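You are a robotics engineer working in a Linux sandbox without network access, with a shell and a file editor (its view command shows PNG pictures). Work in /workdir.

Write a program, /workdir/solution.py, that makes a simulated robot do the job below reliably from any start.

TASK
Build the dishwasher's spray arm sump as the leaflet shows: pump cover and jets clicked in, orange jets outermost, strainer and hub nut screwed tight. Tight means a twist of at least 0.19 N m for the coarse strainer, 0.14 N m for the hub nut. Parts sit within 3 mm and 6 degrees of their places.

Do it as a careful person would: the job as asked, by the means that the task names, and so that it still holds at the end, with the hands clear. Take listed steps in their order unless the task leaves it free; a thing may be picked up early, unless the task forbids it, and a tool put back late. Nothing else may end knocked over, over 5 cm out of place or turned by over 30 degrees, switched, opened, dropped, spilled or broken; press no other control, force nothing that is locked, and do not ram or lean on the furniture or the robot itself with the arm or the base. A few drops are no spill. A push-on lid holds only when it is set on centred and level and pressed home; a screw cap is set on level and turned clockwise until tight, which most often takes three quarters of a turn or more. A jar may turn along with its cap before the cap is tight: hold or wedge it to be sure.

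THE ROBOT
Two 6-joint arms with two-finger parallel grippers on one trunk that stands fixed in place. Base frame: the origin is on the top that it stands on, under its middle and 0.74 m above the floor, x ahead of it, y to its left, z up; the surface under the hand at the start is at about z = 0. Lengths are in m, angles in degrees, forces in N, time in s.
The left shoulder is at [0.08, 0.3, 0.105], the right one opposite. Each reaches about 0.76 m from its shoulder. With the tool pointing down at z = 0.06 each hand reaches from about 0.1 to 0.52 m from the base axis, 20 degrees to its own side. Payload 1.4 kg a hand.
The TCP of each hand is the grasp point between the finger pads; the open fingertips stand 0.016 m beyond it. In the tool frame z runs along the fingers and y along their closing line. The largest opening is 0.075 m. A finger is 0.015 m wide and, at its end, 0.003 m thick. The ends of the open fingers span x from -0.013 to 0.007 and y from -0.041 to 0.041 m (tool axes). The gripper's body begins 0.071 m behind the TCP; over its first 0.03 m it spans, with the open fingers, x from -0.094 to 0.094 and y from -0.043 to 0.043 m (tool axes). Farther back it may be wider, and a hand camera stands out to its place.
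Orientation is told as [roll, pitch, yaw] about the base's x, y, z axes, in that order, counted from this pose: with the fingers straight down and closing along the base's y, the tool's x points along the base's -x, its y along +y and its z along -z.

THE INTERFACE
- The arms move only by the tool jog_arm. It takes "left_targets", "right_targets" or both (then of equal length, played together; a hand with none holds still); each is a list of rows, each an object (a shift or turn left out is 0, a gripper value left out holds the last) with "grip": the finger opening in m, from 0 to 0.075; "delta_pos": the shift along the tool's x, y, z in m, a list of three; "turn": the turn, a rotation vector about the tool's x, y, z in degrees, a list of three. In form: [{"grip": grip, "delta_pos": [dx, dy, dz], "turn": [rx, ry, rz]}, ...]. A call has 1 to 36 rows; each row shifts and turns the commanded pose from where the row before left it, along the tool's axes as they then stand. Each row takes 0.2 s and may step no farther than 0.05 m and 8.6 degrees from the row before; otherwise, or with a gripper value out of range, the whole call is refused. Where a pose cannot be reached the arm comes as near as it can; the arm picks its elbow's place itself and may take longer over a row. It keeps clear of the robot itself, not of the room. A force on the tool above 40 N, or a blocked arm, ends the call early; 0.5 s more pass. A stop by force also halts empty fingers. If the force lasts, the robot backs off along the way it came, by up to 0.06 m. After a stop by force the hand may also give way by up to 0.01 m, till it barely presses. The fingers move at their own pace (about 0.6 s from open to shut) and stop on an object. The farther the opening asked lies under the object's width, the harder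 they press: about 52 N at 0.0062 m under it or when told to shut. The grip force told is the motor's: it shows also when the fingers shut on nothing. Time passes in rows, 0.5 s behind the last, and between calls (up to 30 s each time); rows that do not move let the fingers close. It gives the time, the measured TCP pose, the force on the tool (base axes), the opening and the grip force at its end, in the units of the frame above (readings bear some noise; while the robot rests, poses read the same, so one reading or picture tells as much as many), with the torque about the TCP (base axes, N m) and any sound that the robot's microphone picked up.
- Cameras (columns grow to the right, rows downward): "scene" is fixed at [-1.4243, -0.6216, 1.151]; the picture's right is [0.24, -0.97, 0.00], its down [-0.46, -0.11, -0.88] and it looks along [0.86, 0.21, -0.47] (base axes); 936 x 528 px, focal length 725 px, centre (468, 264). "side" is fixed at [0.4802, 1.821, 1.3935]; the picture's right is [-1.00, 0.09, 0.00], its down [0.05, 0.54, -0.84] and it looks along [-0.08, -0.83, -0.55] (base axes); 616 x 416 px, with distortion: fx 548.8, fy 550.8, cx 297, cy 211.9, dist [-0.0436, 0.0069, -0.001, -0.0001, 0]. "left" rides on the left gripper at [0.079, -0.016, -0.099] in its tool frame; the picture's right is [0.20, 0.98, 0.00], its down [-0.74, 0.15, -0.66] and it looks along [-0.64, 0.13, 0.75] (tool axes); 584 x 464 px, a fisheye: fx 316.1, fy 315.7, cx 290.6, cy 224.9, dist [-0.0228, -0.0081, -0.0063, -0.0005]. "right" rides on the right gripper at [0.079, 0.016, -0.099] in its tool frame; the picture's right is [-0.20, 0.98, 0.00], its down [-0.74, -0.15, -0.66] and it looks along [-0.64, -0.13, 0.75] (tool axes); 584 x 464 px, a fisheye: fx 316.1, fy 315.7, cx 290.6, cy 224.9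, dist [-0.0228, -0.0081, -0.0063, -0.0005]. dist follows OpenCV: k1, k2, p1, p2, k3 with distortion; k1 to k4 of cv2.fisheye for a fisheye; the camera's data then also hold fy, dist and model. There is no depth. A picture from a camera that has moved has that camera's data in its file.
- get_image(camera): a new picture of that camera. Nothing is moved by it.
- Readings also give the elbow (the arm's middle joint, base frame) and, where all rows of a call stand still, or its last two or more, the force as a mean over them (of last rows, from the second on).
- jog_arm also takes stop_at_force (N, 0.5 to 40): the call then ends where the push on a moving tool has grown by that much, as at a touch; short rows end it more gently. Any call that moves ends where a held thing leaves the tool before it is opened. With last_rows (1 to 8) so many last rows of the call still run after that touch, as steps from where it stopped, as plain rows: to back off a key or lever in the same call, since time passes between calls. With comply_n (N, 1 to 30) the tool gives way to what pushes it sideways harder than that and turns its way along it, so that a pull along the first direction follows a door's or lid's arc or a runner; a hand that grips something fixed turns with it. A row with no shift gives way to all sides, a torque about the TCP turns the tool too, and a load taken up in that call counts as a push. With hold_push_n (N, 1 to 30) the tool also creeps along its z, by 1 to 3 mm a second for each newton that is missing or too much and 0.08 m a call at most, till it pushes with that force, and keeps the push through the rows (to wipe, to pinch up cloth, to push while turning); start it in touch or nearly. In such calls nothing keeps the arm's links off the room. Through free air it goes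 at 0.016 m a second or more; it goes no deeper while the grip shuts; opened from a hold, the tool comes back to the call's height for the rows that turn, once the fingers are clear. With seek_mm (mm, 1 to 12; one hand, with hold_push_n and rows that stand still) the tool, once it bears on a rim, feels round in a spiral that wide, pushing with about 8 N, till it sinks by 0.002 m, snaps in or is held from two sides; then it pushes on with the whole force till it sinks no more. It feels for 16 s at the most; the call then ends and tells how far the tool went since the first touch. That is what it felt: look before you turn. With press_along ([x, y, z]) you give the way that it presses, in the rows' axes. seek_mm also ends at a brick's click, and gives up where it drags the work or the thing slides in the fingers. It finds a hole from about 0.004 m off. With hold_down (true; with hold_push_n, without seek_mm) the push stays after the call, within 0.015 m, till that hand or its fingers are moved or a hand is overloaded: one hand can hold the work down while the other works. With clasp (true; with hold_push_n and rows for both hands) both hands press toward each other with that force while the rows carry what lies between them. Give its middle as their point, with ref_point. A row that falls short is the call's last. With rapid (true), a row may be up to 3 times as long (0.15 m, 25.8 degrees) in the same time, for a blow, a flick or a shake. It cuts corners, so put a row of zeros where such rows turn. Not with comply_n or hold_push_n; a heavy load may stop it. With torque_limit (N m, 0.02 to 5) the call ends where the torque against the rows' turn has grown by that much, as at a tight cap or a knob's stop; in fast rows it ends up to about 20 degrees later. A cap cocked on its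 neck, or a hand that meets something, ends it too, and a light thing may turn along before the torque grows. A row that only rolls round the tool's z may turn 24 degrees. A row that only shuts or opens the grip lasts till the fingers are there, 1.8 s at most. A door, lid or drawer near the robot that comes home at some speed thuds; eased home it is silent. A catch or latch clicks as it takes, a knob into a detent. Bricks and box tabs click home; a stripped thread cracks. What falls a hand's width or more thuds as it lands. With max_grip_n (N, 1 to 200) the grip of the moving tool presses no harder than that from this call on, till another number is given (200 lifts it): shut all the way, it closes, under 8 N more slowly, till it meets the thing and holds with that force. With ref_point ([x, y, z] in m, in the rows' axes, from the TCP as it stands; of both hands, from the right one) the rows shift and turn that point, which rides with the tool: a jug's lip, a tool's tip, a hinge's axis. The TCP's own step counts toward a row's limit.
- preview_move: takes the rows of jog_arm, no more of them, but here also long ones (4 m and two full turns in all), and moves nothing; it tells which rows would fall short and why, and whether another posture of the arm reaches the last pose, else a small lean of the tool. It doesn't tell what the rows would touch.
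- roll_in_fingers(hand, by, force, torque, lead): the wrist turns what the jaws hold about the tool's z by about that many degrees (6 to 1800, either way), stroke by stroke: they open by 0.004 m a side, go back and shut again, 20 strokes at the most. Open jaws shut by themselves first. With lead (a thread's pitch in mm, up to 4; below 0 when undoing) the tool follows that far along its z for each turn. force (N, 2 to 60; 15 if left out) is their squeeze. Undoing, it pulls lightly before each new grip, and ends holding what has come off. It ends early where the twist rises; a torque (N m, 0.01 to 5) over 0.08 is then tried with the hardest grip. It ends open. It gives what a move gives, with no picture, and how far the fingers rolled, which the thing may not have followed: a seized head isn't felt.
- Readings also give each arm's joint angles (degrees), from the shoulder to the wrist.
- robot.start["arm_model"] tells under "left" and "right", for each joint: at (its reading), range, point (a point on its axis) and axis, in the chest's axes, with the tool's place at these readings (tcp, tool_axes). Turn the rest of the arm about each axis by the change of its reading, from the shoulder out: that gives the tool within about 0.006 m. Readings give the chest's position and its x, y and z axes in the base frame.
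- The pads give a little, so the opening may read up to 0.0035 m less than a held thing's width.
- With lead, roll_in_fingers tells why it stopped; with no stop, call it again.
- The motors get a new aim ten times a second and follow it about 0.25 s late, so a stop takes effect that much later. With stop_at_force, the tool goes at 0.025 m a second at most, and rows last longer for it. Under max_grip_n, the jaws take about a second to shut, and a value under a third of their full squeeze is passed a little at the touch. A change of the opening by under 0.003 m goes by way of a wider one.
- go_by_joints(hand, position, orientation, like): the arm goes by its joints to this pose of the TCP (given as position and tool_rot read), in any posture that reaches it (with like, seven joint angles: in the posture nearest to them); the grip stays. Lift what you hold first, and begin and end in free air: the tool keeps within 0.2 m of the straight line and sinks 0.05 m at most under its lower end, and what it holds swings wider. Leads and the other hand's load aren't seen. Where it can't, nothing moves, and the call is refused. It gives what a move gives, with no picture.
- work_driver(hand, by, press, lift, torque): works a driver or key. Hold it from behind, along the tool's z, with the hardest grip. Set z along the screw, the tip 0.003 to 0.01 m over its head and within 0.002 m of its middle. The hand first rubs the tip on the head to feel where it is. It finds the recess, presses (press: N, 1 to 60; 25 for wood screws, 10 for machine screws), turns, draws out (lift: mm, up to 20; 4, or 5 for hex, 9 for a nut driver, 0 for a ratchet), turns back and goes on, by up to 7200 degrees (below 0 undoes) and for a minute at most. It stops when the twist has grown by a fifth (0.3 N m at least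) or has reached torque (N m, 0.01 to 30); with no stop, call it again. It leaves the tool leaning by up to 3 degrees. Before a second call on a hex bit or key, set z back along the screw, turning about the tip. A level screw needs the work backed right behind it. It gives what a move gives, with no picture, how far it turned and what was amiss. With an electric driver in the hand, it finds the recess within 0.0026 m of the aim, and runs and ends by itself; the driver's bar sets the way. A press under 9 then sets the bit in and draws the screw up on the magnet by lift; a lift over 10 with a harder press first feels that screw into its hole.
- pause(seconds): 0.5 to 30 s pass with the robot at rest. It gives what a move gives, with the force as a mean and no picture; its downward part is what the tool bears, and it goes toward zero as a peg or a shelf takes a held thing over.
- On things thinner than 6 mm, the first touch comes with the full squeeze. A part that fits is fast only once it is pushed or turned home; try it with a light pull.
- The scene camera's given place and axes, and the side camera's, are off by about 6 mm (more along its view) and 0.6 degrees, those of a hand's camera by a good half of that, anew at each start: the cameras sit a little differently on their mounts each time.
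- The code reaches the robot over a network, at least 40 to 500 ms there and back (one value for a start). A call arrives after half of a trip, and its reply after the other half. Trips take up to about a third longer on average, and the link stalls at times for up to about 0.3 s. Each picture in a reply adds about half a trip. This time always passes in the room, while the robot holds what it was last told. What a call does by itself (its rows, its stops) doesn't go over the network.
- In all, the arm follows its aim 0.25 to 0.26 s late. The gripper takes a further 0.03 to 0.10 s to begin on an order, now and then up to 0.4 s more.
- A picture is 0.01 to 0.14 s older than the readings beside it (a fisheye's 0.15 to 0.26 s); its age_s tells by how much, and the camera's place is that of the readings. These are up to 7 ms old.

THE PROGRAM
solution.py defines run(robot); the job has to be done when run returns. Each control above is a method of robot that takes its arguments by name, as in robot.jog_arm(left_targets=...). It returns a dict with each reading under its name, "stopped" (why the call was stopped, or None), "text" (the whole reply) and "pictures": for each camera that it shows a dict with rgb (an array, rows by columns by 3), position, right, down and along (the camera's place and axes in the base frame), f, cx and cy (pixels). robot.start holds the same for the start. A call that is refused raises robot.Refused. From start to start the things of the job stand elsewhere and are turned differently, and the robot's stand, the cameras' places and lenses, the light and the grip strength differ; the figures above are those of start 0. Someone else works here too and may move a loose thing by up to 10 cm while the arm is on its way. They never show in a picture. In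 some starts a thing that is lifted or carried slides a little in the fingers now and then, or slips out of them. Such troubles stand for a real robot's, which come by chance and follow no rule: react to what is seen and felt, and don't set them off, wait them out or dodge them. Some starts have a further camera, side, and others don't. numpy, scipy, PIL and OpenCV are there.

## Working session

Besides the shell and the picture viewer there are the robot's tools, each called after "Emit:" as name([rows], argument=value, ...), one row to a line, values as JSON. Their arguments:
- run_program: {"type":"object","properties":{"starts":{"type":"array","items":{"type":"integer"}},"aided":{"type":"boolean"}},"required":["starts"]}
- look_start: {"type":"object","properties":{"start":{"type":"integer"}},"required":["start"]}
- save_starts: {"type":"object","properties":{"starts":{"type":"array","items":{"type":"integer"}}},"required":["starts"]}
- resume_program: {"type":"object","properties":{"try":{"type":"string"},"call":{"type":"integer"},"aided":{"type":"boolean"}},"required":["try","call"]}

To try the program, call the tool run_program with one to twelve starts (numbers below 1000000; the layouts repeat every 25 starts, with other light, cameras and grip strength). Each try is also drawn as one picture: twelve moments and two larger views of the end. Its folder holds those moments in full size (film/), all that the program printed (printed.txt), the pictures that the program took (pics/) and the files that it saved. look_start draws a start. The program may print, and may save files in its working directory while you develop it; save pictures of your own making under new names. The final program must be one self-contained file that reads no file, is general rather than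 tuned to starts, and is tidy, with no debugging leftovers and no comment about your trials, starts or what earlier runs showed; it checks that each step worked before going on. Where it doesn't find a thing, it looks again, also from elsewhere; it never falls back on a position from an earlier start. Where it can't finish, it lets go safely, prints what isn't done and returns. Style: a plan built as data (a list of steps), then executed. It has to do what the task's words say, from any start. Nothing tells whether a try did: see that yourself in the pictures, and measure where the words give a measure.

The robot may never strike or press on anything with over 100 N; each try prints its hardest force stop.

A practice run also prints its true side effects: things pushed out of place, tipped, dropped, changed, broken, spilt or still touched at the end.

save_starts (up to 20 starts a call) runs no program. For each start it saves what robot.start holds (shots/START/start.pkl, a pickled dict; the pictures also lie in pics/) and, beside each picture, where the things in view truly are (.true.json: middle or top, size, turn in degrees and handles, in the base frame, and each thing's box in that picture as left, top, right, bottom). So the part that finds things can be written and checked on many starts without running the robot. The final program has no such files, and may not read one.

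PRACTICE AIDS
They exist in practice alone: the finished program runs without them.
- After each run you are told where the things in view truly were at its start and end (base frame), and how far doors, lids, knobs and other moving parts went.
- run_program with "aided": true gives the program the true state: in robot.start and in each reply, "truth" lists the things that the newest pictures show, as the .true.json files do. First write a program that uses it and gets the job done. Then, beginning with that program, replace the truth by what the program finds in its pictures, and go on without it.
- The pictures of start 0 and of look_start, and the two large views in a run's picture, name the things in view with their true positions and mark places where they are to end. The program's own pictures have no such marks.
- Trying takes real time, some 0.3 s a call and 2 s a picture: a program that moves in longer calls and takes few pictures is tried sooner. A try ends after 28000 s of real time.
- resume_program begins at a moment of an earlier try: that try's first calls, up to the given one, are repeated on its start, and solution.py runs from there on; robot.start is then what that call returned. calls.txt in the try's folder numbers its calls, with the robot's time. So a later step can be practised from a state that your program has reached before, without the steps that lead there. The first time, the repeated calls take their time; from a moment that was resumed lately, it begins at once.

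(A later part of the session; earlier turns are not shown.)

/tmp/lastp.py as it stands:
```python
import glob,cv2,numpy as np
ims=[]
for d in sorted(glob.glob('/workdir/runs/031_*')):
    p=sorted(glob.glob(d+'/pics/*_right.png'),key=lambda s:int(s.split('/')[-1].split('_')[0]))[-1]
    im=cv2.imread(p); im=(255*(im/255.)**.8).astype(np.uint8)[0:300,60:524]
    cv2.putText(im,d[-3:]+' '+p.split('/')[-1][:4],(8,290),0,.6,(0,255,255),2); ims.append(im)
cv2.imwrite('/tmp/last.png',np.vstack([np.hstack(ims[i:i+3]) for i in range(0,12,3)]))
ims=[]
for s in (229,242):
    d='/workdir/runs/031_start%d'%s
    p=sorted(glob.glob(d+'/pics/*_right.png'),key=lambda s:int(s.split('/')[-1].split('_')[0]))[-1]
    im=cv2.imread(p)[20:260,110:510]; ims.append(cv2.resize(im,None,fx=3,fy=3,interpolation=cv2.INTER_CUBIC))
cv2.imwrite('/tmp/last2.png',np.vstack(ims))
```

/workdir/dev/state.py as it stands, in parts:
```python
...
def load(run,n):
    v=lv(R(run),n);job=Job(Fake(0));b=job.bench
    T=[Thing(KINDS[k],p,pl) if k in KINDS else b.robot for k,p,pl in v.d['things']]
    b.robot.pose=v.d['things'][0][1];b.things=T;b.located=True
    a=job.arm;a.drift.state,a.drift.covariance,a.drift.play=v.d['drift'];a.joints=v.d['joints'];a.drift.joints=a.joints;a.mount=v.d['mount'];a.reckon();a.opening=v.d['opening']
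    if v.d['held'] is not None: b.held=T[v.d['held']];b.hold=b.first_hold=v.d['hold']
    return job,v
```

View /tmp/last2.png

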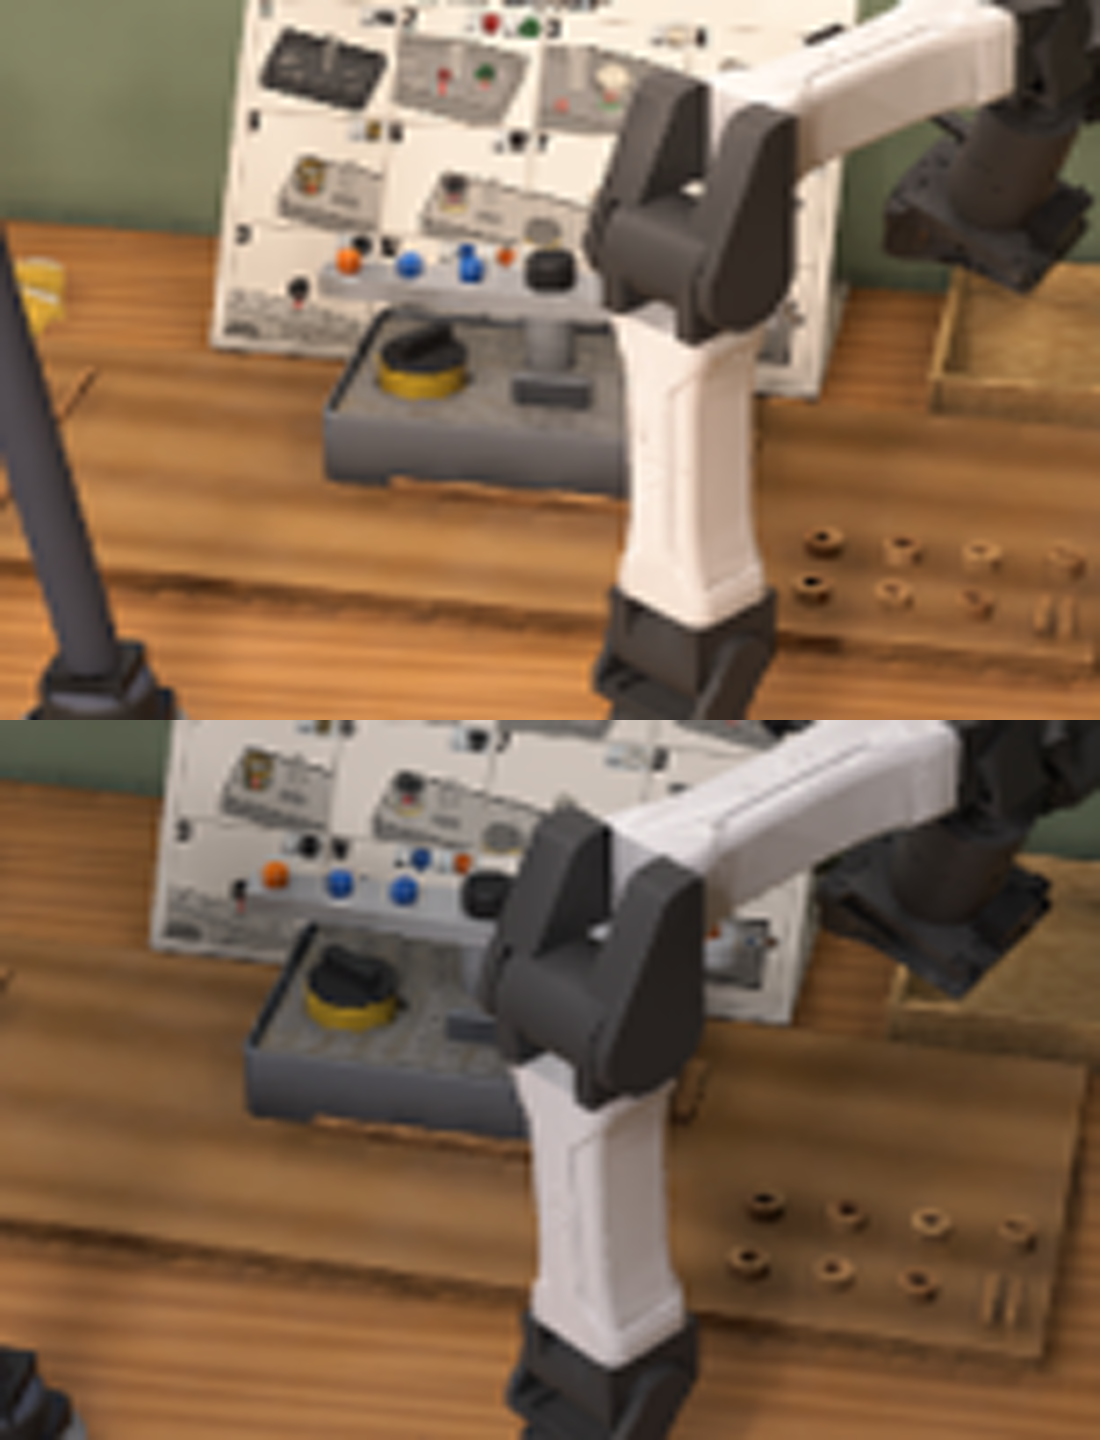

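```bash
cd /workdir; grep -h "cannot be set in" runs/0[12]*/printed.txt runs/030*/printed.txt | sort | uniq -c; ls runs/031_start229/pics | head -8; cat $(ls runs/031_start229/pics/*_right.json | head -2 | tail -1) | head -c 900; echo; cat > /tmp/van.py <<'EOF'
import glob,json,sys,numpy as np
for s in sys.argv[1:]:
    out=[]
    for p in sorted(glob.glob('/workdir/runs/031_start%s/pics/*_right.json'%s),key=lambda s:int(s.split('/')[-1].split('_')[0])):
        d=json.load(open(p)); pos=np.array(d['position'])
        out.append((int(p.split('/')[-1].split('_')[0]),pos))
    ref=out[-1][1]
    print(s,[n for n,pos in out if np.linalg.norm(pos-ref)<0.02])
EOF
dev/py /tmp/van.py 229 237 233 243
```

```text
      3 click the blue jet: the blue jet cannot be set in as it is held
      1 click the pump cover: the pump cover cannot be set in as it is held
      1 insert the thrust washer: the thrust washer cannot be set in as it is held
      4 screw the coarse strainer: the coarse strainer cannot be set in as it is held
      3 trouble thrust washer the thrust washer cannot be set in as it is held
000_left.json
000_left.png
000_right.json
000_right.png
000_scene.json
000_scene.png
004_right.json
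004_right.png
{"position": [0.3282, -0.1599, 0.363], "right": [0.9653, -0.1022, 0.2407], "down": [-0.1639, -0.9537, 0.2521], "along": [0.2037, -0.2828, -0.9373], "f": 316.1, "cx": 290.6, "cy": 224.9, "fy": 315.7, "dist": [-0.0228, -0.0081, -0.0063, -0.0005], "model": "fisheye", "age_s": 0.193}
229 [4, 429, 767, 776, 844, 923, 1001, 1010, 1017]
237 [4, 362, 637, 702, 771, 840, 854, 863, 870]
233 [4, 122, 676, 684, 751, 817, 906, 915, 923]
243 [4, 462, 463, 501, 502, 839, 849, 912, 975, 1055, 1065]
```

```bash
cd /workdir; cat > /tmp/pq.py <<'EOF'
import sys,glob,cv2,numpy as np
ims=[]
for spec in sys.argv[1:]:
    s,n=spec.split(':'); d='/workdir/runs/031_start'+s
    ns=sorted(int(p.split('/')[-1].split('_')[0]) for p in glob.glob(d+'/pics/*_right.png'))
    i=ns.index(int(n))
    for k in ns[i-3:i+1]:
        im=cv2.imread(f'{d}/pics/{k:03d}_right.png'); im=(255*(im/255.)**.75).astype(np.uint8)[40:400,90:490]
        cv2.putText(im,f'{s} {k}',(8,24),0,.7,(0,255,255),2); ims.append(im)
cv2.imwrite('/tmp/last.png',np.vstack([np.hstack(ims[i:i+4]) for i in range(0,len(ims),4)]))
EOF
dev/py /tmp/pq.py 229:429 237:362 233:122 243:501
```

```text
(no output)
```

View /tmp/last.png

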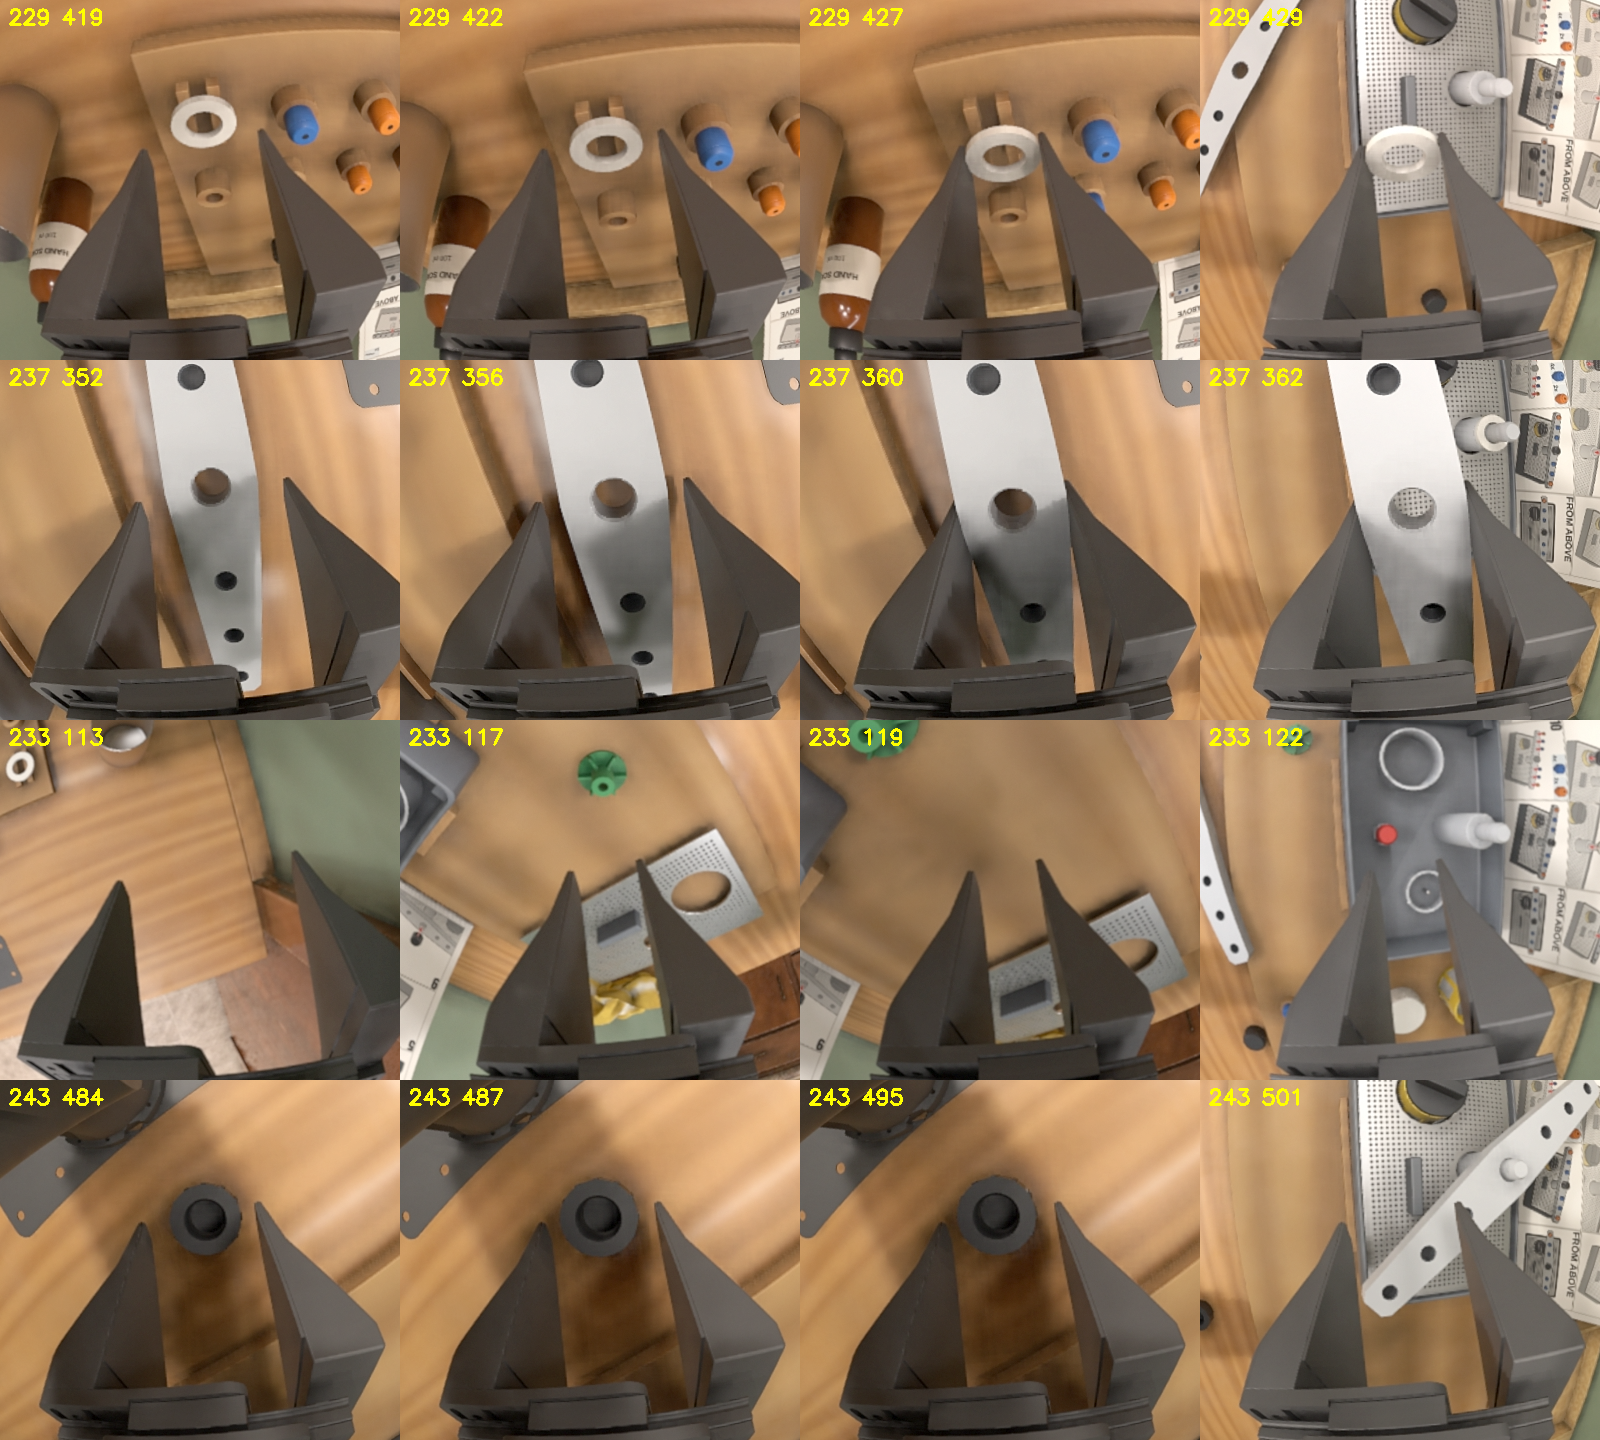

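```bash
cd /workdir; cmp solution.py old/solution_031.py && echo same; grep -n "#" solution.py | grep -v "# ---\|# -- " | head; grep -n -i "trial\|debug\|truth\|open(\|pickle\|TODO\|start [0-9]\|earlier run" solution.py; sed -n 1,32p solution.py; grep -n "^PLAN" -A32 solution.py
```

```text
same
108:# A paint tells how a surface stands out from what lies behind it, as weights on the logarithms
109:# of brightness, red over green and green over blue.
116:# The least and the most by which each paint's three logarithms differ from those of the wood.
1014:# The sump's frame has its origin on the table under the tub's middle, y along the board.
1061:# Each part's frame has its origin under its middle and z upward, as the part is to sit.
"""Builds the dishwasher's spray arm sump as the leaflet shows.

The hand cameras do all the measuring. Each picture is matched with edge models of the sump, its
board and the parts; that tells where the hand truly is, how a part sits in the fingers and how far
it is from its seat. Poses are 4 x 4 matrices, lengths are in m, the models' own sizes in mm.
"""
from collections import namedtuple
from copy import copy
from dataclasses import dataclass
from functools import lru_cache
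from itertools import combinations, islice, product

import cv2
import numpy as np
from scipy.spatial.transform import Rotation

MM = 0.001
X, Y, Z = np.eye(3)


# ---------------------------------------------------------------- geometry

def unit(v):
    v = np.asarray(v, float)
    return v / (np.linalg.norm(v, axis=-1, keepdims=True) + 1e-12)


def spin(rotvec):
    """Rotation matrix of a rotation vector in degrees."""
    return cv2.Rodrigues(np.radians(np.asarray(rotvec, float)))[0]


1283:PLAN = [
1284-    Step("insert", VALVE, {TUB: (*VALVE_SEAT, 30.5)}, (38, 20), 13, 2),
1285-    Step("insert", IMPELLER, {TUB: (*PUMP, 26)}, (38, 20), 14),
1286-    Step("click", COVER, {TUB: (*PUMP, 29)}, (44, 16), 7.5, push=18),
1287-    Step("insert", SCREEN, {TUB: (0, 0, 68.7)}, (98, 52, 26), 6.5, 1.5, 3, yaws=(-90,)),
1288-    Step("insert", FILTER, {TUB: (*WELL, 26), SCREEN: (-74, -10, -42.7)}, (72, 54), 46, 1.5, touch=4),
1289-    Step("screw", STRAINER, {FILTER: (0, 0, 22)}, (64, 47), 40, 2, 14, rest=6, touch=5, torque=0.19),
1290-    Step("insert", WASHER, {TUB: (*POST, SHOULDER + 1)}, (56, 40), 33, depth=7, rest=4),
1291-    Step("insert", SPRAY_ARM, HUB, (52, 36), 29),
1292-    Step("screw", NUT, {TUB: (*POST, 132)}, (36, 20), 12.8, depth=14, rest=12.3, torque=0.14),
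1293-    *jet_steps(BLUE_JET, JET_HOLES[0]),
1294-    *jet_steps(BLUE_JET, JET_HOLES[1]),
1295-    *jet_steps(ORANGE_JET, JET_HOLES[2]),
1296-    Step("align", SPRAY_ARM, HUB, yaws=(90,), play=1.2),
1297-]
1298-
1299-
1300-# ---------------------------------------------------------------- finding things
1301-
1302-CELL = 0.0025
1303-GRID = np.stack(np.meshgrid(np.arange(0.05, 0.68, CELL), np.arange(-0.8, 0.45, CELL), 0), -1)[:, :, 0]
1304-
1305-
1306-def stains(views, paint, points, known):
1307-    """For each point, the share of the views that see the paint there; near ones count more."""
1308-    stained, seen = 0, 0.5
1309-    for view in views:
1310-        sight, clear = view.eye - points, view.beside(known)
1311-        weight = np.abs(sight[..., 2]) / (sight ** 2).sum(-1) ** 2
1312-        masks = sample(np.dstack([clear, clear & view.stain(paint)]).astype(np.float32), view.project(points))
1313-        stained, seen = stained + weight * masks[..., 1], seen + weight * masks[..., 0]
1314-    return (stained / seen).astype(np.float32)
1315-
```

Emit:
run_program(starts=[226,227,230,231,232,234,236,238,239,241,244,247], aided=false)

```text
start 226: the program ran to its end; ended at 1702 s after 917 calls; force stops 0; side effects: none; picture: runs/032_start226/film.png
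truly, at the start (base frame, m): pump impeller middle [0.432, -0.427, 0.03], turned 22.0 degrees; check valve middle [0.323, -0.5, 0.035], turned -90.0 degrees; steel screen middle [0.373, 0.195, 0.039], turned 0.0 degrees; fine filter middle [0.481, -0.36, 0.049], turned -90.0 degrees; thrust washer middle [0.263, -0.498, 0.028], turned -90.0 degrees; new spray arm middle [0.273, -0.17, 0.026], turned -90.0 degrees; pump cover middle [0.188, -0.217, 0.014], turned 115.0 degrees; coarse strainer middle [0.492, -0.608, 0.026], turned 156.0 degrees; hub nut middle [0.165, -0.515, 0.011], turned 80.0 degrees; drive jet middle [0.265, -0.403, 0.033], turned -90.0 degrees; wash jet middle [0.323, -0.355, 0.033], turned -90.0 degrees; wash jet middle [0.323, -0.451, 0.033], turned -90.0 degrees; wash jet middle [0.265, -0.355, 0.033], turned -90.0 degrees; wash jet middle [0.265, -0.451, 0.033], turned -90.0 degrees; drive jet middle [0.323, -0.403, 0.033], turned -90.0 degrees; steel brush cup middle [0.253, -0.61, 0.043], turned 0.0 degrees
truly, at the end (base frame, m): pump impeller middle [0.436, -0.228, 0.038], turned -56.0 degrees; steel screen middle [0.432, -0.158, 0.081], turned -90.0 degrees; fine filter middle [0.42, -0.086, 0.058], turned -90.0 degrees; new spray arm middle [0.463, -0.16, 0.125], turned -90.0 degrees; pump cover middle [0.436, -0.227, 0.043], turned 27.0 degrees; coarse strainer middle [0.421, -0.085, 0.079], turned 58.0 degrees; hub nut middle [0.463, -0.16, 0.144], turned -48.0 degrees; drive jet middle [0.462, -0.292, 0.135], turned -49.0 degrees; wash jet middle [0.462, -0.252, 0.136], turned -76.0 degrees; wash jet middle [0.463, -0.108, 0.136], turned -52.0 degrees; wash jet middle [0.463, -0.068, 0.136], turned 16.0 degrees; wash jet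 middle [0.462, -0.212, 0.136], turned -15.0 degrees; drive jet middle [0.464, -0.028, 0.136], turned 31.0 degrees; small soap bottle middle [0.338, -0.615, 0.059], turned -90.0 degrees; dishwasher sump middle [0.431, -0.159, 0.083], turned -90.0 degrees; steel brush cup middle [0.253, -0.61, 0.043], turned 0.0 degrees
The sump is built.

start 227: the program ran to its end; ended at 1360 s after 834 calls; force stops 0; side effects: none; picture: runs/032_start227/film.png
truly, at the start (base frame, m): pump impeller middle [0.414, -0.58, 0.012], turned 160.0 degrees; check valve middle [0.323, -0.5, 0.035], turned -90.0 degrees; steel screen middle [0.373, 0.195, 0.039], turned 0.0 degrees; fine filter middle [0.481, -0.36, 0.049], turned -90.0 degrees; thrust washer middle [0.263, -0.498, 0.028], turned -90.0 degrees; new spray arm middle [0.179, -0.204, 0.008], turned 81.0 degrees; pump cover middle [0.404, -0.507, 0.032], turned -101.0 degrees; coarse strainer middle [0.401, -0.424, 0.049], turned -111.0 degrees; hub nut middle [0.204, -0.529, 0.011], turned 79.0 degrees; drive jet middle [0.265, -0.403, 0.033], turned -90.0 degrees; wash jet middle [0.323, -0.355, 0.033], turned -90.0 degrees; wash jet middle [0.323, -0.451, 0.033], turned -90.0 degrees; wash jet middle [0.265, -0.355, 0.033], turned -90.0 degrees; wash jet middle [0.265, -0.451, 0.033], turned -90.0 degrees; drive jet middle [0.323, -0.403, 0.033], turned -90.0 degrees; steel brush cup middle [0.253, -0.61, 0.043], turned 0.0 degrees
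truly, at the end (base frame, m): steel screen middle [0.429, -0.159, 0.081], turned -90.0 degrees; fine filter middle [0.42, -0.086, 0.058], turned -43.0 degrees; new spray arm middle [0.462, -0.16, 0.124], turned 90.0 degrees; pump cover middle [0.435, -0.228, 0.043], turned -149.0 degrees; coarse strainer middle [0.42, -0.086, 0.079], turned -26.0 degrees; hub nut middle [0.462, -0.16, 0.144], turned 52.0 degrees; drive jet middle [0.463, -0.292, 0.135], turned 1.0 degrees; wash jet middle [0.462, -0.108, 0.136], turned 13.0 degrees; wash jet middle [0.462, -0.212, 0.135], turned 2.0 degrees; wash jet middle [0.463, -0.252, 0.135], turned 4.0 degrees; dishwasher sump middle [0.43, -0.16, 0.083], turned -90.0 degrees; small soap bottle middle [0.338, -0.615, 0.059], turned -90.0 degrees; sump board middle [0.372, -0.14, 0.017], turned -90.0 degrees; steel brush cup middle [0.253, -0.61, 0.043], turned 0.0 degrees; dish towel middle [0.511, 0.315, 0.02], its own corners [[0.38, 0.371, 0.003], [0.47, 0.332, 0.001], [0.645, 0.288, 0.002], [0.508, 0.222, 0.0]], 22% lying open; spray arm sump leaflet middle [0.641, -0.111, 0.133], turned -90.0 degrees
insert the thrust washer: the thrust washer has turned in the fingers
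The sump is built.

start 230: the program ran to its end; ended at 1285 s after 821 calls; force stops 0; side effects: none; picture: runs/032_start230/film.png
truly, at the start (base frame, m): pump impeller middle [0.464, -0.564, 0.012], turned -113.0 degrees; check valve middle [0.323, -0.5, 0.035], turned -90.0 degrees; steel screen middle [0.373, 0.195, 0.039], turned 0.0 degrees; fine filter middle [0.481, -0.36, 0.049], turned -90.0 degrees; thrust washer middle [0.263, -0.498, 0.028], turned -90.0 degrees; new spray arm middle [0.292, -0.158, 0.026], turned 86.0 degrees; pump cover middle [0.194, -0.16, 0.014], turned 83.0 degrees; coarse strainer middle [0.436, -0.464, 0.049], turned -24.0 degrees; hub nut middle [0.176, -0.467, 0.011], turned 16.0 degrees; drive jet middle [0.265, -0.403, 0.033], turned -90.0 degrees; wash jet middle [0.323, -0.355, 0.033], turned -90.0 degrees; wash jet middle [0.323, -0.451, 0.033], turned -90.0 degrees; wash jet middle [0.265, -0.355, 0.033], turned -90.0 degrees; wash jet middle [0.265, -0.451, 0.033], turned -90.0 degrees; drive jet middle [0.323, -0.403, 0.033], turned -90.0 degrees; steel brush cup middle [0.253, -0.61, 0.043], turned 0.0 degrees
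truly, at the end (base frame, m): steel screen middle [0.429, -0.16, 0.081], turned -90.0 degrees; fine filter middle [0.419, -0.086, 0.057], turned -81.0 degrees; new spray arm middle [0.462, -0.16, 0.124], turned 90.0 degrees; pump cover middle [0.435, -0.228, 0.042], turned -179.0 degrees; coarse strainer middle [0.42, -0.086, 0.079], turned 77.0 degrees; hub nut middle [0.462, -0.16, 0.144], turned 38.0 degrees; drive jet middle [0.462, -0.292, 0.135], turned -58.0 degrees; wash jet middle [0.462, -0.252, 0.135], turned -3.0 degrees; wash jet middle [0.462, -0.212, 0.135], turned -7.0 degrees; wash jet middle [0.463, -0.068, 0.136], turned -58.0 degrees; wash jet middle [0.463, -0.108, 0.135], turned -10.0 degrees; drive jet middle [0.463, -0.028, 0.136], turned 45.0 degrees; small soap bottle middle [0.338, -0.615, 0.059], turned -90.0 degrees; dishwasher sump middle [0.43, -0.16, 0.083], turned -90.0 degrees; steel brush cup middle [0.253, -0.61, 0.043], turned 0.0 degrees; sump board middle [0.373, -0.14, 0.017], turned -90.0 degrees
insert the spray arm: the spray arm has left the fingers
The sump is built.

start 231: the program ran to its end; ended at 1541 s after 793 calls; force stops 0; side effects: none; picture: runs/032_start231/film.png
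truly, at the start (base frame, m): pump impeller middle [0.293, -0.183, 0.03], turned -91.0 degrees; check valve middle [0.323, -0.5, 0.035], turned -90.0 degrees; steel screen middle [0.373, 0.195, 0.039], turned 0.0 degrees; fine filter middle [0.481, -0.36, 0.049], turned -90.0 degrees; thrust washer middle [0.263, -0.498, 0.028], turned -90.0 degrees; new spray arm middle [0.185, -0.247, 0.008], turned -87.0 degrees; pump cover middle [0.3, -0.272, 0.032], turned -103.0 degrees; coarse strainer middle [0.472, -0.498, 0.049], turned -36.0 degrees; hub nut middle [0.178, -0.535, 0.011], turned 27.0 degrees; drive jet middle [0.265, -0.403, 0.033], turned -90.0 degrees; wash jet middle [0.323, -0.355, 0.033], turned -90.0 degrees; wash jet middle [0.323, -0.451, 0.033], turned -90.0 degrees; wash jet middle [0.265, -0.355, 0.033], turned -90.0 degrees; wash jet middle [0.265, -0.451, 0.033], turned -90.0 degrees; drive jet middle [0.323, -0.403, 0.033], turned -90.0 degrees; steel brush cup middle [0.253, -0.61, 0.043], turned 0.0 degrees
truly, at the end (base frame, m): pump impeller middle [0.435, -0.228, 0.039], turned -84.0 degrees; check valve middle [0.391, -0.163, 0.045], turned 118.0 degrees; steel screen middle [0.43, -0.161, 0.081], turned -90.0 degrees; fine filter middle [0.421, -0.086, 0.058], turned -38.0 degrees; thrust washer middle [0.462, -0.16, 0.115], turned 45.0 degrees; new spray arm middle [0.462, -0.16, 0.125], turned -91.0 degrees; pump cover middle [0.435, -0.228, 0.043], turned 162.0 degrees; coarse strainer middle [0.42, -0.086, 0.08], turned 73.0 degrees; hub nut middle [0.462, -0.16, 0.144], turned 148.0 degrees; drive jet middle [0.459, -0.292, 0.136], turned -21.0 degrees; wash jet middle [0.464, -0.068, 0.136], turned -3.0 degrees; wash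 jet middle [0.463, -0.108, 0.136], turned 32.0 degrees; wash jet middle [0.46, -0.252, 0.136], turned 24.0 degrees; wash jet middle [0.461, -0.212, 0.136], turned 14.0 degrees; drive jet middle [0.465, -0.028, 0.136], turned -11.0 degrees; small soap bottle middle [0.338, -0.615, 0.059], turned -90.0 degrees
insert the fine filter: the fine filter is not where it was
The sump is built.

start 232: the program ran to its end; ended at 1338 s after 821 calls; force stops 0; side effects: none; picture: runs/032_start232/film.png
truly, at the start (base frame, m): pump impeller middle [0.404, -0.334, 0.03], turned 122.0 degrees; check valve middle [0.323, -0.5, 0.035], turned -90.0 degrees; steel screen middle [0.373, 0.195, 0.039], turned 0.0 degrees; fine filter middle [0.481, -0.36, 0.049], turned -90.0 degrees; thrust washer middle [0.263, -0.498, 0.028], turned -90.0 degrees; new spray arm middle [0.241, -0.166, 0.026], turned -94.0 degrees; pump cover middle [0.441, -0.578, 0.014], turned 7.0 degrees; coarse strainer middle [0.478, -0.46, 0.049], turned -90.0 degrees; hub nut middle [0.205, -0.38, 0.011], turned 154.0 degrees; drive jet middle [0.265, -0.403, 0.033], turned -90.0 degrees; wash jet middle [0.323, -0.355, 0.033], turned -90.0 degrees; wash jet middle [0.323, -0.451, 0.033], turned -90.0 degrees; wash jet middle [0.265, -0.355, 0.033], turned -90.0 degrees; wash jet middle [0.265, -0.451, 0.033], turned -90.0 degrees; drive jet middle [0.323, -0.403, 0.033], turned -90.0 degrees; steel brush cup middle [0.253, -0.61, 0.043], turned 0.0 degrees
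truly, at the end (base frame, m): steel screen middle [0.428, -0.16, 0.081], turned -90.0 degrees; fine filter middle [0.418, -0.086, 0.057], turned -90.0 degrees; new spray arm middle [0.462, -0.161, 0.124], turned -89.0 degrees; coarse strainer middle [0.42, -0.086, 0.079], turned -14.0 degrees; hub nut middle [0.462, -0.16, 0.144], turned 168.0 degrees; drive jet middle [0.464, -0.293, 0.135], turned -44.0 degrees; wash jet middle [0.461, -0.109, 0.136], turned 3.0 degrees; wash jet middle [0.463, -0.253, 0.135], turned 2.0 degrees; wash jet middle [0.463, -0.213, 0.135], turned 5.0 degrees; small soap bottle middle [0.338, -0.615, 0.059], turned -90.0 degrees; dishwasher sump middle [0.43, -0.16, 0.083], turned -90.0 degrees; steel brush cup middle [0.253, -0.61, 0.043], turned 0.0 degrees; sump board middle [0.372, -0.14, 0.017], turned -90.0 degrees; dish towel middle [0.512, 0.315, 0.021], its own corners [[0.38, 0.371, 0.002], [0.47, 0.332, 0.001], [0.645, 0.288, 0.002], [0.507, 0.222, 0.0]], 22% lying open; spray arm sump leaflet middle [0.635, -0.11, 0.133], turned -90.0 degrees; bamboo caddy middle [0.64, -0.565, 0.02], turned 0.0 degrees
screw the coarse strainer: the coarse strainer is not where it was
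The sump is built.

start 234: the program ran to its end; ended at 1307 s after 768 calls; force stops 0; side effects: none; picture: runs/032_start234/film.png
truly, at the start (base frame, m): pump impeller middle [0.491, -0.427, 0.03], turned 7.0 degrees; check valve middle [0.323, -0.5, 0.035], turned -90.0 degrees; steel screen middle [0.373, 0.195, 0.039], turned 0.0 degrees; fine filter middle [0.481, -0.36, 0.049], turned -90.0 degrees; thrust washer middle [0.263, -0.498, 0.028], turned -90.0 degrees; new spray arm middle [0.198, -0.142, 0.021], turned 109.0 degrees; pump cover middle [0.391, -0.345, 0.032], turned -90.0 degrees; coarse strainer middle [0.187, -0.449, 0.031], turned 31.0 degrees; hub nut middle [0.425, -0.548, 0.011], turned -46.0 degrees; drive jet middle [0.265, -0.403, 0.033], turned -90.0 degrees; wash jet middle [0.323, -0.355, 0.033], turned -90.0 degrees; wash jet middle [0.323, -0.451, 0.033], turned -90.0 degrees; wash jet middle [0.265, -0.355, 0.033], turned -90.0 degrees; wash jet middle [0.265, -0.451, 0.033], turned -90.0 degrees; drive jet middle [0.323, -0.403, 0.033], turned -90.0 degrees; steel brush cup middle [0.253, -0.61, 0.043], turned 0.0 degrees
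truly, at the end (base frame, m): steel screen middle [0.429, -0.158, 0.081], turned -90.0 degrees; fine filter middle [0.419, -0.086, 0.057], turned -64.0 degrees; new spray arm middle [0.462, -0.16, 0.124], turned 90.0 degrees; pump cover middle [0.435, -0.227, 0.043], turned -70.0 degrees; coarse strainer middle [0.42, -0.085, 0.079], turned 59.0 degrees; hub nut middle [0.462, -0.16, 0.144], turned 75.0 degrees; drive jet middle [0.462, -0.028, 0.136], turned 45.0 degrees; wash jet middle [0.463, -0.252, 0.135], turned -105.0 degrees; wash jet middle [0.463, -0.212, 0.135], turned 2.0 degrees; wash jet middle [0.462, -0.068, 0.136], turned 48.0 degrees; wash jet middle [0.462, -0.108, 0.136], turned 7.0 degrees; drive jet middle [0.463, -0.292, 0.135], turned 5.0 degrees; small soap bottle middle [0.338, -0.615, 0.059], turned -90.0 degrees; dishwasher sump middle [0.43, -0.159, 0.083], turned -90.0 degrees; steel brush cup middle [0.253, -0.61, 0.043], turned 0.0 degrees; sump board middle [0.373, -0.14, 0.017], turned -90.0 degrees
The sump is built.

start 236: the program ran to its end; ended at 1687 s after 784 calls; force stops 0; side effects: none; picture: runs/032_start236/film.png
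truly, at the start (base frame, m): pump impeller middle [0.19, -0.384, 0.012], turned -113.0 degrees; check valve middle [0.323, -0.5, 0.035], turned -90.0 degrees; steel screen middle [0.373, 0.195, 0.039], turned 0.0 degrees; fine filter middle [0.481, -0.36, 0.049], turned -90.0 degrees; thrust washer middle [0.263, -0.498, 0.028], turned -90.0 degrees; new spray arm middle [0.185, -0.157, 0.008], turned 88.0 degrees; pump cover middle [0.296, -0.168, 0.032], turned 168.0 degrees; coarse strainer middle [0.475, -0.551, 0.031], turned -49.0 degrees; hub nut middle [0.388, -0.514, 0.029], turned 171.0 degrees; drive jet middle [0.265, -0.403, 0.033], turned -90.0 degrees; wash jet middle [0.323, -0.355, 0.033], turned -90.0 degrees; wash jet middle [0.323, -0.451, 0.033], turned -90.0 degrees; wash jet middle [0.265, -0.355, 0.033], turned -90.0 degrees; wash jet middle [0.265, -0.451, 0.033], turned -90.0 degrees; drive jet middle [0.323, -0.403, 0.033], turned -90.0 degrees; steel brush cup middle [0.253, -0.61, 0.043], turned 0.0 degrees
truly, at the end (base frame, m): pump impeller middle [0.436, -0.228, 0.038], turned -62.0 degrees; steel screen middle [0.432, -0.159, 0.081], turned -90.0 degrees; fine filter middle [0.421, -0.086, 0.057], turned -104.0 degrees; thrust washer middle [0.463, -0.159, 0.114], turned -148.0 degrees; new spray arm middle [0.463, -0.159, 0.124], turned -90.0 degrees; pump cover middle [0.436, -0.227, 0.042], turned -57.0 degrees; coarse strainer middle [0.421, -0.085, 0.079], turned 80.0 degrees; hub nut middle [0.463, -0.159, 0.144], turned -59.0 degrees; drive jet middle [0.464, -0.291, 0.135], turned -12.0 degrees; wash jet middle [0.463, -0.211, 0.135], turned 13.0 degrees; wash jet middle [0.463, -0.107, 0.135], turned -156.0 degrees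; wash jet middle [0.463, -0.251, 0.135], turned -97.0 degrees; wash jet middle [0.463, -0.067, 0.136], turned 22.0 degrees; drive jet middle [0.462, -0.027, 0.136], turned 46.0 degrees; dishwasher sump middle [0.431, -0.159, 0.083], turned -90.0 degrees; small soap bottle middle [0.338, -0.615, 0.059], turned -90.0 degrees
The sump is built.

start 238: the program ran to its end; ended at 1980 s after 1156 calls; force stops 0; side effects: none; picture: runs/032_start238/film.png
truly, at the start (base frame, m): pump impeller middle [0.38, -0.454, 0.03], turned 39.0 degrees; check valve middle [0.323, -0.5, 0.035], turned -90.0 degrees; steel screen middle [0.373, 0.195, 0.039], turned 0.0 degrees; fine filter middle [0.481, -0.36, 0.049], turned -90.0 degrees; thrust washer middle [0.263, -0.498, 0.028], turned -90.0 degrees; new spray arm middle [0.191, -0.181, 0.008], turned -88.0 degrees; pump cover middle [0.391, -0.345, 0.032], turned -90.0 degrees; coarse strainer middle [0.441, -0.604, 0.026], turned -148.0 degrees; hub nut middle [0.36, -0.554, 0.016], turned 174.0 degrees; drive jet middle [0.265, -0.403, 0.033], turned -90.0 degrees; wash jet middle [0.323, -0.355, 0.033], turned -90.0 degrees; wash jet middle [0.323, -0.451, 0.033], turned -90.0 degrees; wash jet middle [0.265, -0.355, 0.033], turned -90.0 degrees; wash jet middle [0.265, -0.451, 0.033], turned -90.0 degrees; drive jet middle [0.323, -0.403, 0.033], turned -90.0 degrees; steel brush cup middle [0.253, -0.61, 0.043], turned 0.0 degrees
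truly, at the end (base frame, m): pump impeller middle [0.431, -0.225, 0.038], turned 49.0 degrees; check valve middle [0.385, -0.161, 0.045], turned 138.0 degrees; steel screen middle [0.425, -0.156, 0.081], turned -89.0 degrees; fine filter middle [0.413, -0.084, 0.057], turned -66.0 degrees; thrust washer middle [0.456, -0.157, 0.114], turned -46.0 degrees; new spray arm middle [0.457, -0.157, 0.124], turned -89.0 degrees; pump cover middle [0.431, -0.225, 0.042], turned 115.0 degrees; coarse strainer middle [0.413, -0.084, 0.079], turned -27.0 degrees; hub nut middle [0.457, -0.157, 0.144], turned -73.0 degrees; drive jet middle [0.46, -0.289, 0.135], turned -43.0 degrees; wash jet middle [0.455, -0.105, 0.135], turned -139.0 degrees; wash jet middle [0.459, -0.249, 0.135], turned 4.0 degrees; wash jet middle [0.458, -0.209, 0.135], turned 16.0 degrees; small soap bottle middle [0.338, -0.615, 0.059], turned -90.0 degrees; dishwasher sump middle [0.425, -0.157, 0.083], turned -89.0 degrees; steel brush cup middle [0.253, -0.61, 0.043], turned 0.0 degrees
screw the hub nut: the hub nut does not go in
screw the hub nut: the hub nut does not go in
The sump is built.

start 239: the program ran to its end; ended at 1261 s after 770 calls; force stops 0; side effects: none; picture: runs/032_start239/film.png
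truly, at the start (base frame, m): pump impeller middle [0.207, -0.459, 0.02], turned 107.0 degrees; check valve middle [0.323, -0.5, 0.035], turned -90.0 degrees; steel screen middle [0.373, 0.195, 0.039], turned 0.0 degrees; fine filter middle [0.481, -0.36, 0.049], turned -90.0 degrees; thrust washer middle [0.263, -0.498, 0.028], turned -90.0 degrees; new spray arm middle [0.196, -0.082, 0.022], turned 116.0 degrees; pump cover middle [0.391, -0.345, 0.032], turned -90.0 degrees; coarse strainer middle [0.454, -0.561, 0.031], turned 167.0 degrees; hub nut middle [0.432, -0.433, 0.029], turned 114.0 degrees; drive jet middle [0.265, -0.403, 0.033], turned -90.0 degrees; wash jet middle [0.323, -0.355, 0.033], turned -90.0 degrees; wash jet middle [0.323, -0.451, 0.033], turned -90.0 degrees; wash jet middle [0.265, -0.355, 0.033], turned -90.0 degrees; wash jet middle [0.265, -0.451, 0.033], turned -90.0 degrees; drive jet middle [0.323, -0.403, 0.033], turned -90.0 degrees; steel brush cup middle [0.253, -0.61, 0.043], turned 0.0 degrees
truly, at the end (base frame, m): steel screen middle [0.429, -0.16, 0.081], turned -90.0 degrees; fine filter middle [0.419, -0.086, 0.058], turned -91.0 degrees; new spray arm middle [0.462, -0.16, 0.125], turned 89.0 degrees; coarse strainer middle [0.42, -0.085, 0.08], turned -109.0 degrees; hub nut middle [0.462, -0.16, 0.144], turned -168.0 degrees; drive jet middle [0.464, -0.028, 0.136], turned 4.0 degrees; wash jet middle [0.461, -0.252, 0.136], turned 2.0 degrees; wash jet middle [0.462, -0.212, 0.136], turned 35.0 degrees; wash jet middle [0.463, -0.068, 0.136], turned 48.0 degrees; wash jet middle [0.463, -0.108, 0.136], turned 19.0 degrees; drive jet middle [0.461, -0.292, 0.135], turned 2.0 degrees; small soap bottle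 middle [0.338, -0.615, 0.059], turned -90.0 degrees; steel brush cup middle [0.253, -0.61, 0.043], turned 0.0 degrees; dishwasher sump middle [0.43, -0.159, 0.083], turned -90.0 degrees; sump board middle [0.373, -0.14, 0.018], turned -90.0 degrees; dish towel middle [0.512, 0.315, 0.021], its own corners [[0.38, 0.371, 0.003], [0.47, 0.332, 0.001], [0.645, 0.288, 0.002], [0.507, 0.222, 0.0]], 22% lying open
The sump is built.

start 241: the program ran to its end; ended at 1323 s after 826 calls; force stops 0; side effects: none; picture: runs/032_start241/film.png
truly, at the start (base frame, m): pump impeller middle [0.203, -0.239, 0.02], turned 132.0 degrees; check valve middle [0.323, -0.5, 0.035], turned -90.0 degrees; steel screen middle [0.373, 0.195, 0.039], turned 0.0 degrees; fine filter middle [0.481, -0.36, 0.049], turned -90.0 degrees; thrust washer middle [0.263, -0.498, 0.028], turned -90.0 degrees; new spray arm middle [0.273, -0.17, 0.026], turned -90.0 degrees; pump cover middle [0.389, -0.414, 0.032], turned 100.0 degrees; coarse strainer middle [0.49, -0.502, 0.049], turned -168.0 degrees; hub nut middle [0.204, -0.52, 0.011], turned -49.0 degrees; drive jet middle [0.265, -0.403, 0.033], turned -90.0 degrees; wash jet middle [0.323, -0.355, 0.033], turned -90.0 degrees; wash jet middle [0.323, -0.451, 0.033], turned -90.0 degrees; wash jet middle [0.265, -0.355, 0.033], turned -90.0 degrees; wash jet middle [0.265, -0.451, 0.033], turned -90.0 degrees; drive jet middle [0.323, -0.403, 0.033], turned -90.0 degrees; steel brush cup middle [0.253, -0.61, 0.043], turned 0.0 degrees
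truly, at the end (base frame, m): pump impeller middle [0.435, -0.228, 0.038], turned -122.0 degrees; steel screen middle [0.429, -0.162, 0.081], turned -90.0 degrees; fine filter middle [0.419, -0.086, 0.057], turned -93.0 degrees; new spray arm middle [0.462, -0.161, 0.124], turned -89.0 degrees; pump cover middle [0.435, -0.228, 0.043], turned 87.0 degrees; coarse strainer middle [0.42, -0.086, 0.079], turned -102.0 degrees; hub nut middle [0.462, -0.16, 0.144], turned -9.0 degrees; drive jet middle [0.46, -0.029, 0.136], turned 52.0 degrees; wash jet middle [0.464, -0.253, 0.135], turned -89.0 degrees; wash jet middle [0.463, -0.213, 0.135], turned -71.0 degrees; wash jet middle [0.461, -0.069, 0.136], turned 46.0 degrees; wash jet middle [0.461, -0.109, 0.136], turned 4.0 degrees; drive jet middle [0.465, -0.293, 0.135], turned 7.0 degrees; small soap bottle middle [0.338, -0.615, 0.059], turned -90.0 degrees; dishwasher sump middle [0.43, -0.16, 0.083], turned -90.0 degrees; steel brush cup middle [0.253, -0.61, 0.043], turned 0.0 degrees
The sump is built.

start 244: the program ran to its end; ended at 1582 s after 788 calls; force stops 0; side effects: none; picture: runs/032_start244/film.png
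truly, at the start (base frame, m): pump impeller middle [0.406, -0.558, 0.012], turned 27.0 degrees; check valve middle [0.323, -0.5, 0.035], turned -90.0 degrees; steel screen middle [0.373, 0.195, 0.039], turned 0.0 degrees; fine filter middle [0.481, -0.36, 0.049], turned -90.0 degrees; thrust washer middle [0.263, -0.498, 0.028], turned -90.0 degrees; new spray arm middle [0.208, -0.07, 0.023], turned 114.0 degrees; pump cover middle [0.408, -0.363, 0.032], turned 12.0 degrees; coarse strainer middle [0.478, -0.46, 0.049], turned -90.0 degrees; hub nut middle [0.369, -0.481, 0.029], turned 7.0 degrees; drive jet middle [0.265, -0.403, 0.033], turned -90.0 degrees; wash jet middle [0.323, -0.355, 0.033], turned -90.0 degrees; wash jet middle [0.323, -0.451, 0.033], turned -90.0 degrees; wash jet middle [0.265, -0.355, 0.033], turned -90.0 degrees; wash jet middle [0.265, -0.451, 0.033], turned -90.0 degrees; drive jet middle [0.323, -0.403, 0.033], turned -90.0 degrees; steel brush cup middle [0.253, -0.61, 0.043], turned 0.0 degrees
truly, at the end (base frame, m): pump impeller middle [0.435, -0.229, 0.038], turned 25.0 degrees; check valve middle [0.392, -0.163, 0.045], turned 91.0 degrees; steel screen middle [0.43, -0.161, 0.081], turned -91.0 degrees; fine filter middle [0.421, -0.086, 0.057], turned -44.0 degrees; thrust washer middle [0.463, -0.161, 0.114], turned -54.0 degrees; new spray arm middle [0.463, -0.161, 0.124], turned 90.0 degrees; pump cover middle [0.436, -0.229, 0.043], turned -67.0 degrees; coarse strainer middle [0.422, -0.086, 0.079], turned -30.0 degrees; hub nut middle [0.463, -0.161, 0.144], turned 69.0 degrees; drive jet middle [0.463, -0.03, 0.136], turned -32.0 degrees; wash jet middle [0.464, -0.254, 0.135], turned 2.0 degrees; wash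 jet middle [0.463, -0.11, 0.136], turned -135.0 degrees; wash jet middle [0.463, -0.07, 0.136], turned -64.0 degrees; wash jet middle [0.463, -0.214, 0.135], turned 29.0 degrees; drive jet middle [0.464, -0.294, 0.135], turned 4.0 degrees; small soap bottle middle [0.338, -0.615, 0.059], turned -90.0 degrees
screw the coarse strainer: the coarse strainer is not where it was
The sump is built.

start 247: the program ran to its end; ended at 1395 s after 739 calls; force stops 0; side effects: none; picture: runs/032_start247/film.png
truly, at the start (base frame, m): pump impeller middle [0.195, -0.506, 0.012], turned 164.0 degrees; check valve middle [0.323, -0.5, 0.035], turned -90.0 degrees; steel screen middle [0.373, 0.195, 0.039], turned 0.0 degrees; fine filter middle [0.481, -0.36, 0.049], turned -90.0 degrees; thrust washer middle [0.263, -0.498, 0.028], turned -90.0 degrees; new spray arm middle [0.204, -0.158, 0.022], turned 111.0 degrees; pump cover middle [0.196, -0.358, 0.023], turned 49.0 degrees; coarse strainer middle [0.454, -0.466, 0.049], turned -115.0 degrees; hub nut middle [0.416, -0.571, 0.011], turned 112.0 degrees; drive jet middle [0.265, -0.403, 0.033], turned -90.0 degrees; wash jet middle [0.323, -0.355, 0.033], turned -90.0 degrees; wash jet middle [0.323, -0.451, 0.033], turned -90.0 degrees; wash jet middle [0.265, -0.355, 0.033], turned -90.0 degrees; wash jet middle [0.265, -0.451, 0.033], turned -90.0 degrees; drive jet middle [0.323, -0.403, 0.033], turned -90.0 degrees; steel brush cup middle [0.253, -0.61, 0.043], turned 0.0 degrees
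truly, at the end (base frame, m): steel screen middle [0.43, -0.158, 0.081], turned -89.0 degrees; fine filter middle [0.419, -0.085, 0.057], turned -76.0 degrees; new spray arm middle [0.463, -0.16, 0.124], turned 91.0 degrees; coarse strainer middle [0.42, -0.085, 0.079], turned -13.0 degrees; hub nut middle [0.462, -0.159, 0.144], turned -156.0 degrees; wash jet middle [0.462, -0.108, 0.136], turned 66.0 degrees; wash jet middle [0.464, -0.252, 0.135], turned -154.0 degrees; wash jet middle [0.463, -0.212, 0.135], turned 20.0 degrees; drive jet middle [0.464, -0.292, 0.135], turned 3.0 degrees; small soap bottle middle [0.338, -0.615, 0.059], turned -90.0 degrees; dishwasher sump middle [0.43, -0.159, 0.083], turned -90.0 degrees; steel brush cup middle [0.253, -0.61, 0.043], turned 0.0 degrees; sump board middle [0.373, -0.14, 0.017], turned -90.0 degrees; dish towel middle [0.512, 0.315, 0.021], its own corners [[0.38, 0.371, 0.002], [0.47, 0.332, 0.001], [0.645, 0.288, 0.002], [0.507, 0.222, 0.0]], 22% lying open; spray arm sump leaflet middle [0.642, -0.148, 0.133], turned -91.0 degrees; bamboo caddy middle [0.64, -0.565, 0.02], turned 0.0 degrees
The sump is built.
```

```bash
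cd /workdir; cat > /tmp/lastq.py <<'EOF'
import glob,cv2,numpy as np
ims=[]
for s in (227,232,238,247):
    d='/workdir/runs/032_start%d'%s
    im=cv2.imread(sorted(glob.glob(d+'/film/*.png'))[-1]); h,w=im.shape[:2]
    c=cv2.resize(im[int(h*.30):int(h*.66),int(w*.34):int(w*.66)],(800,560),interpolation=cv2.INTER_CUBIC)
    cv2.putText(c,str(s),(8,30),0,1,(0,255,255),2); ims.append(c)
cv2.imwrite('/tmp/last2.png',np.vstack([np.hstack(ims[:2]),np.hstack(ims[2:])]))
EOF
dev/py /tmp/lastq.py; sed -i 's/031_/032_/' /tmp/van.py /tmp/pq.py; dev/py /tmp/van.py 230 238 227 231 232 244; sed -n '1,8p' /tmp/lastp.py | sed 's/031_/032_/' | head -7 > /tmp/lastr.py; dev/py /tmp/lastr.py
```

```text
230 [371, 637, 711, 789, 878]
238 [4, 1000, 1007, 1066, 1135, 1208, 1219]
227 [4, 359, 668, 677, 748, 820, 893]
231 [164, 604, 612, 681, 765, 775, 843, 851]
232 [4, 243, 625, 633, 710, 789, 873]
244 [4, 216, 633, 641, 709, 767, 830, 839, 846]
```

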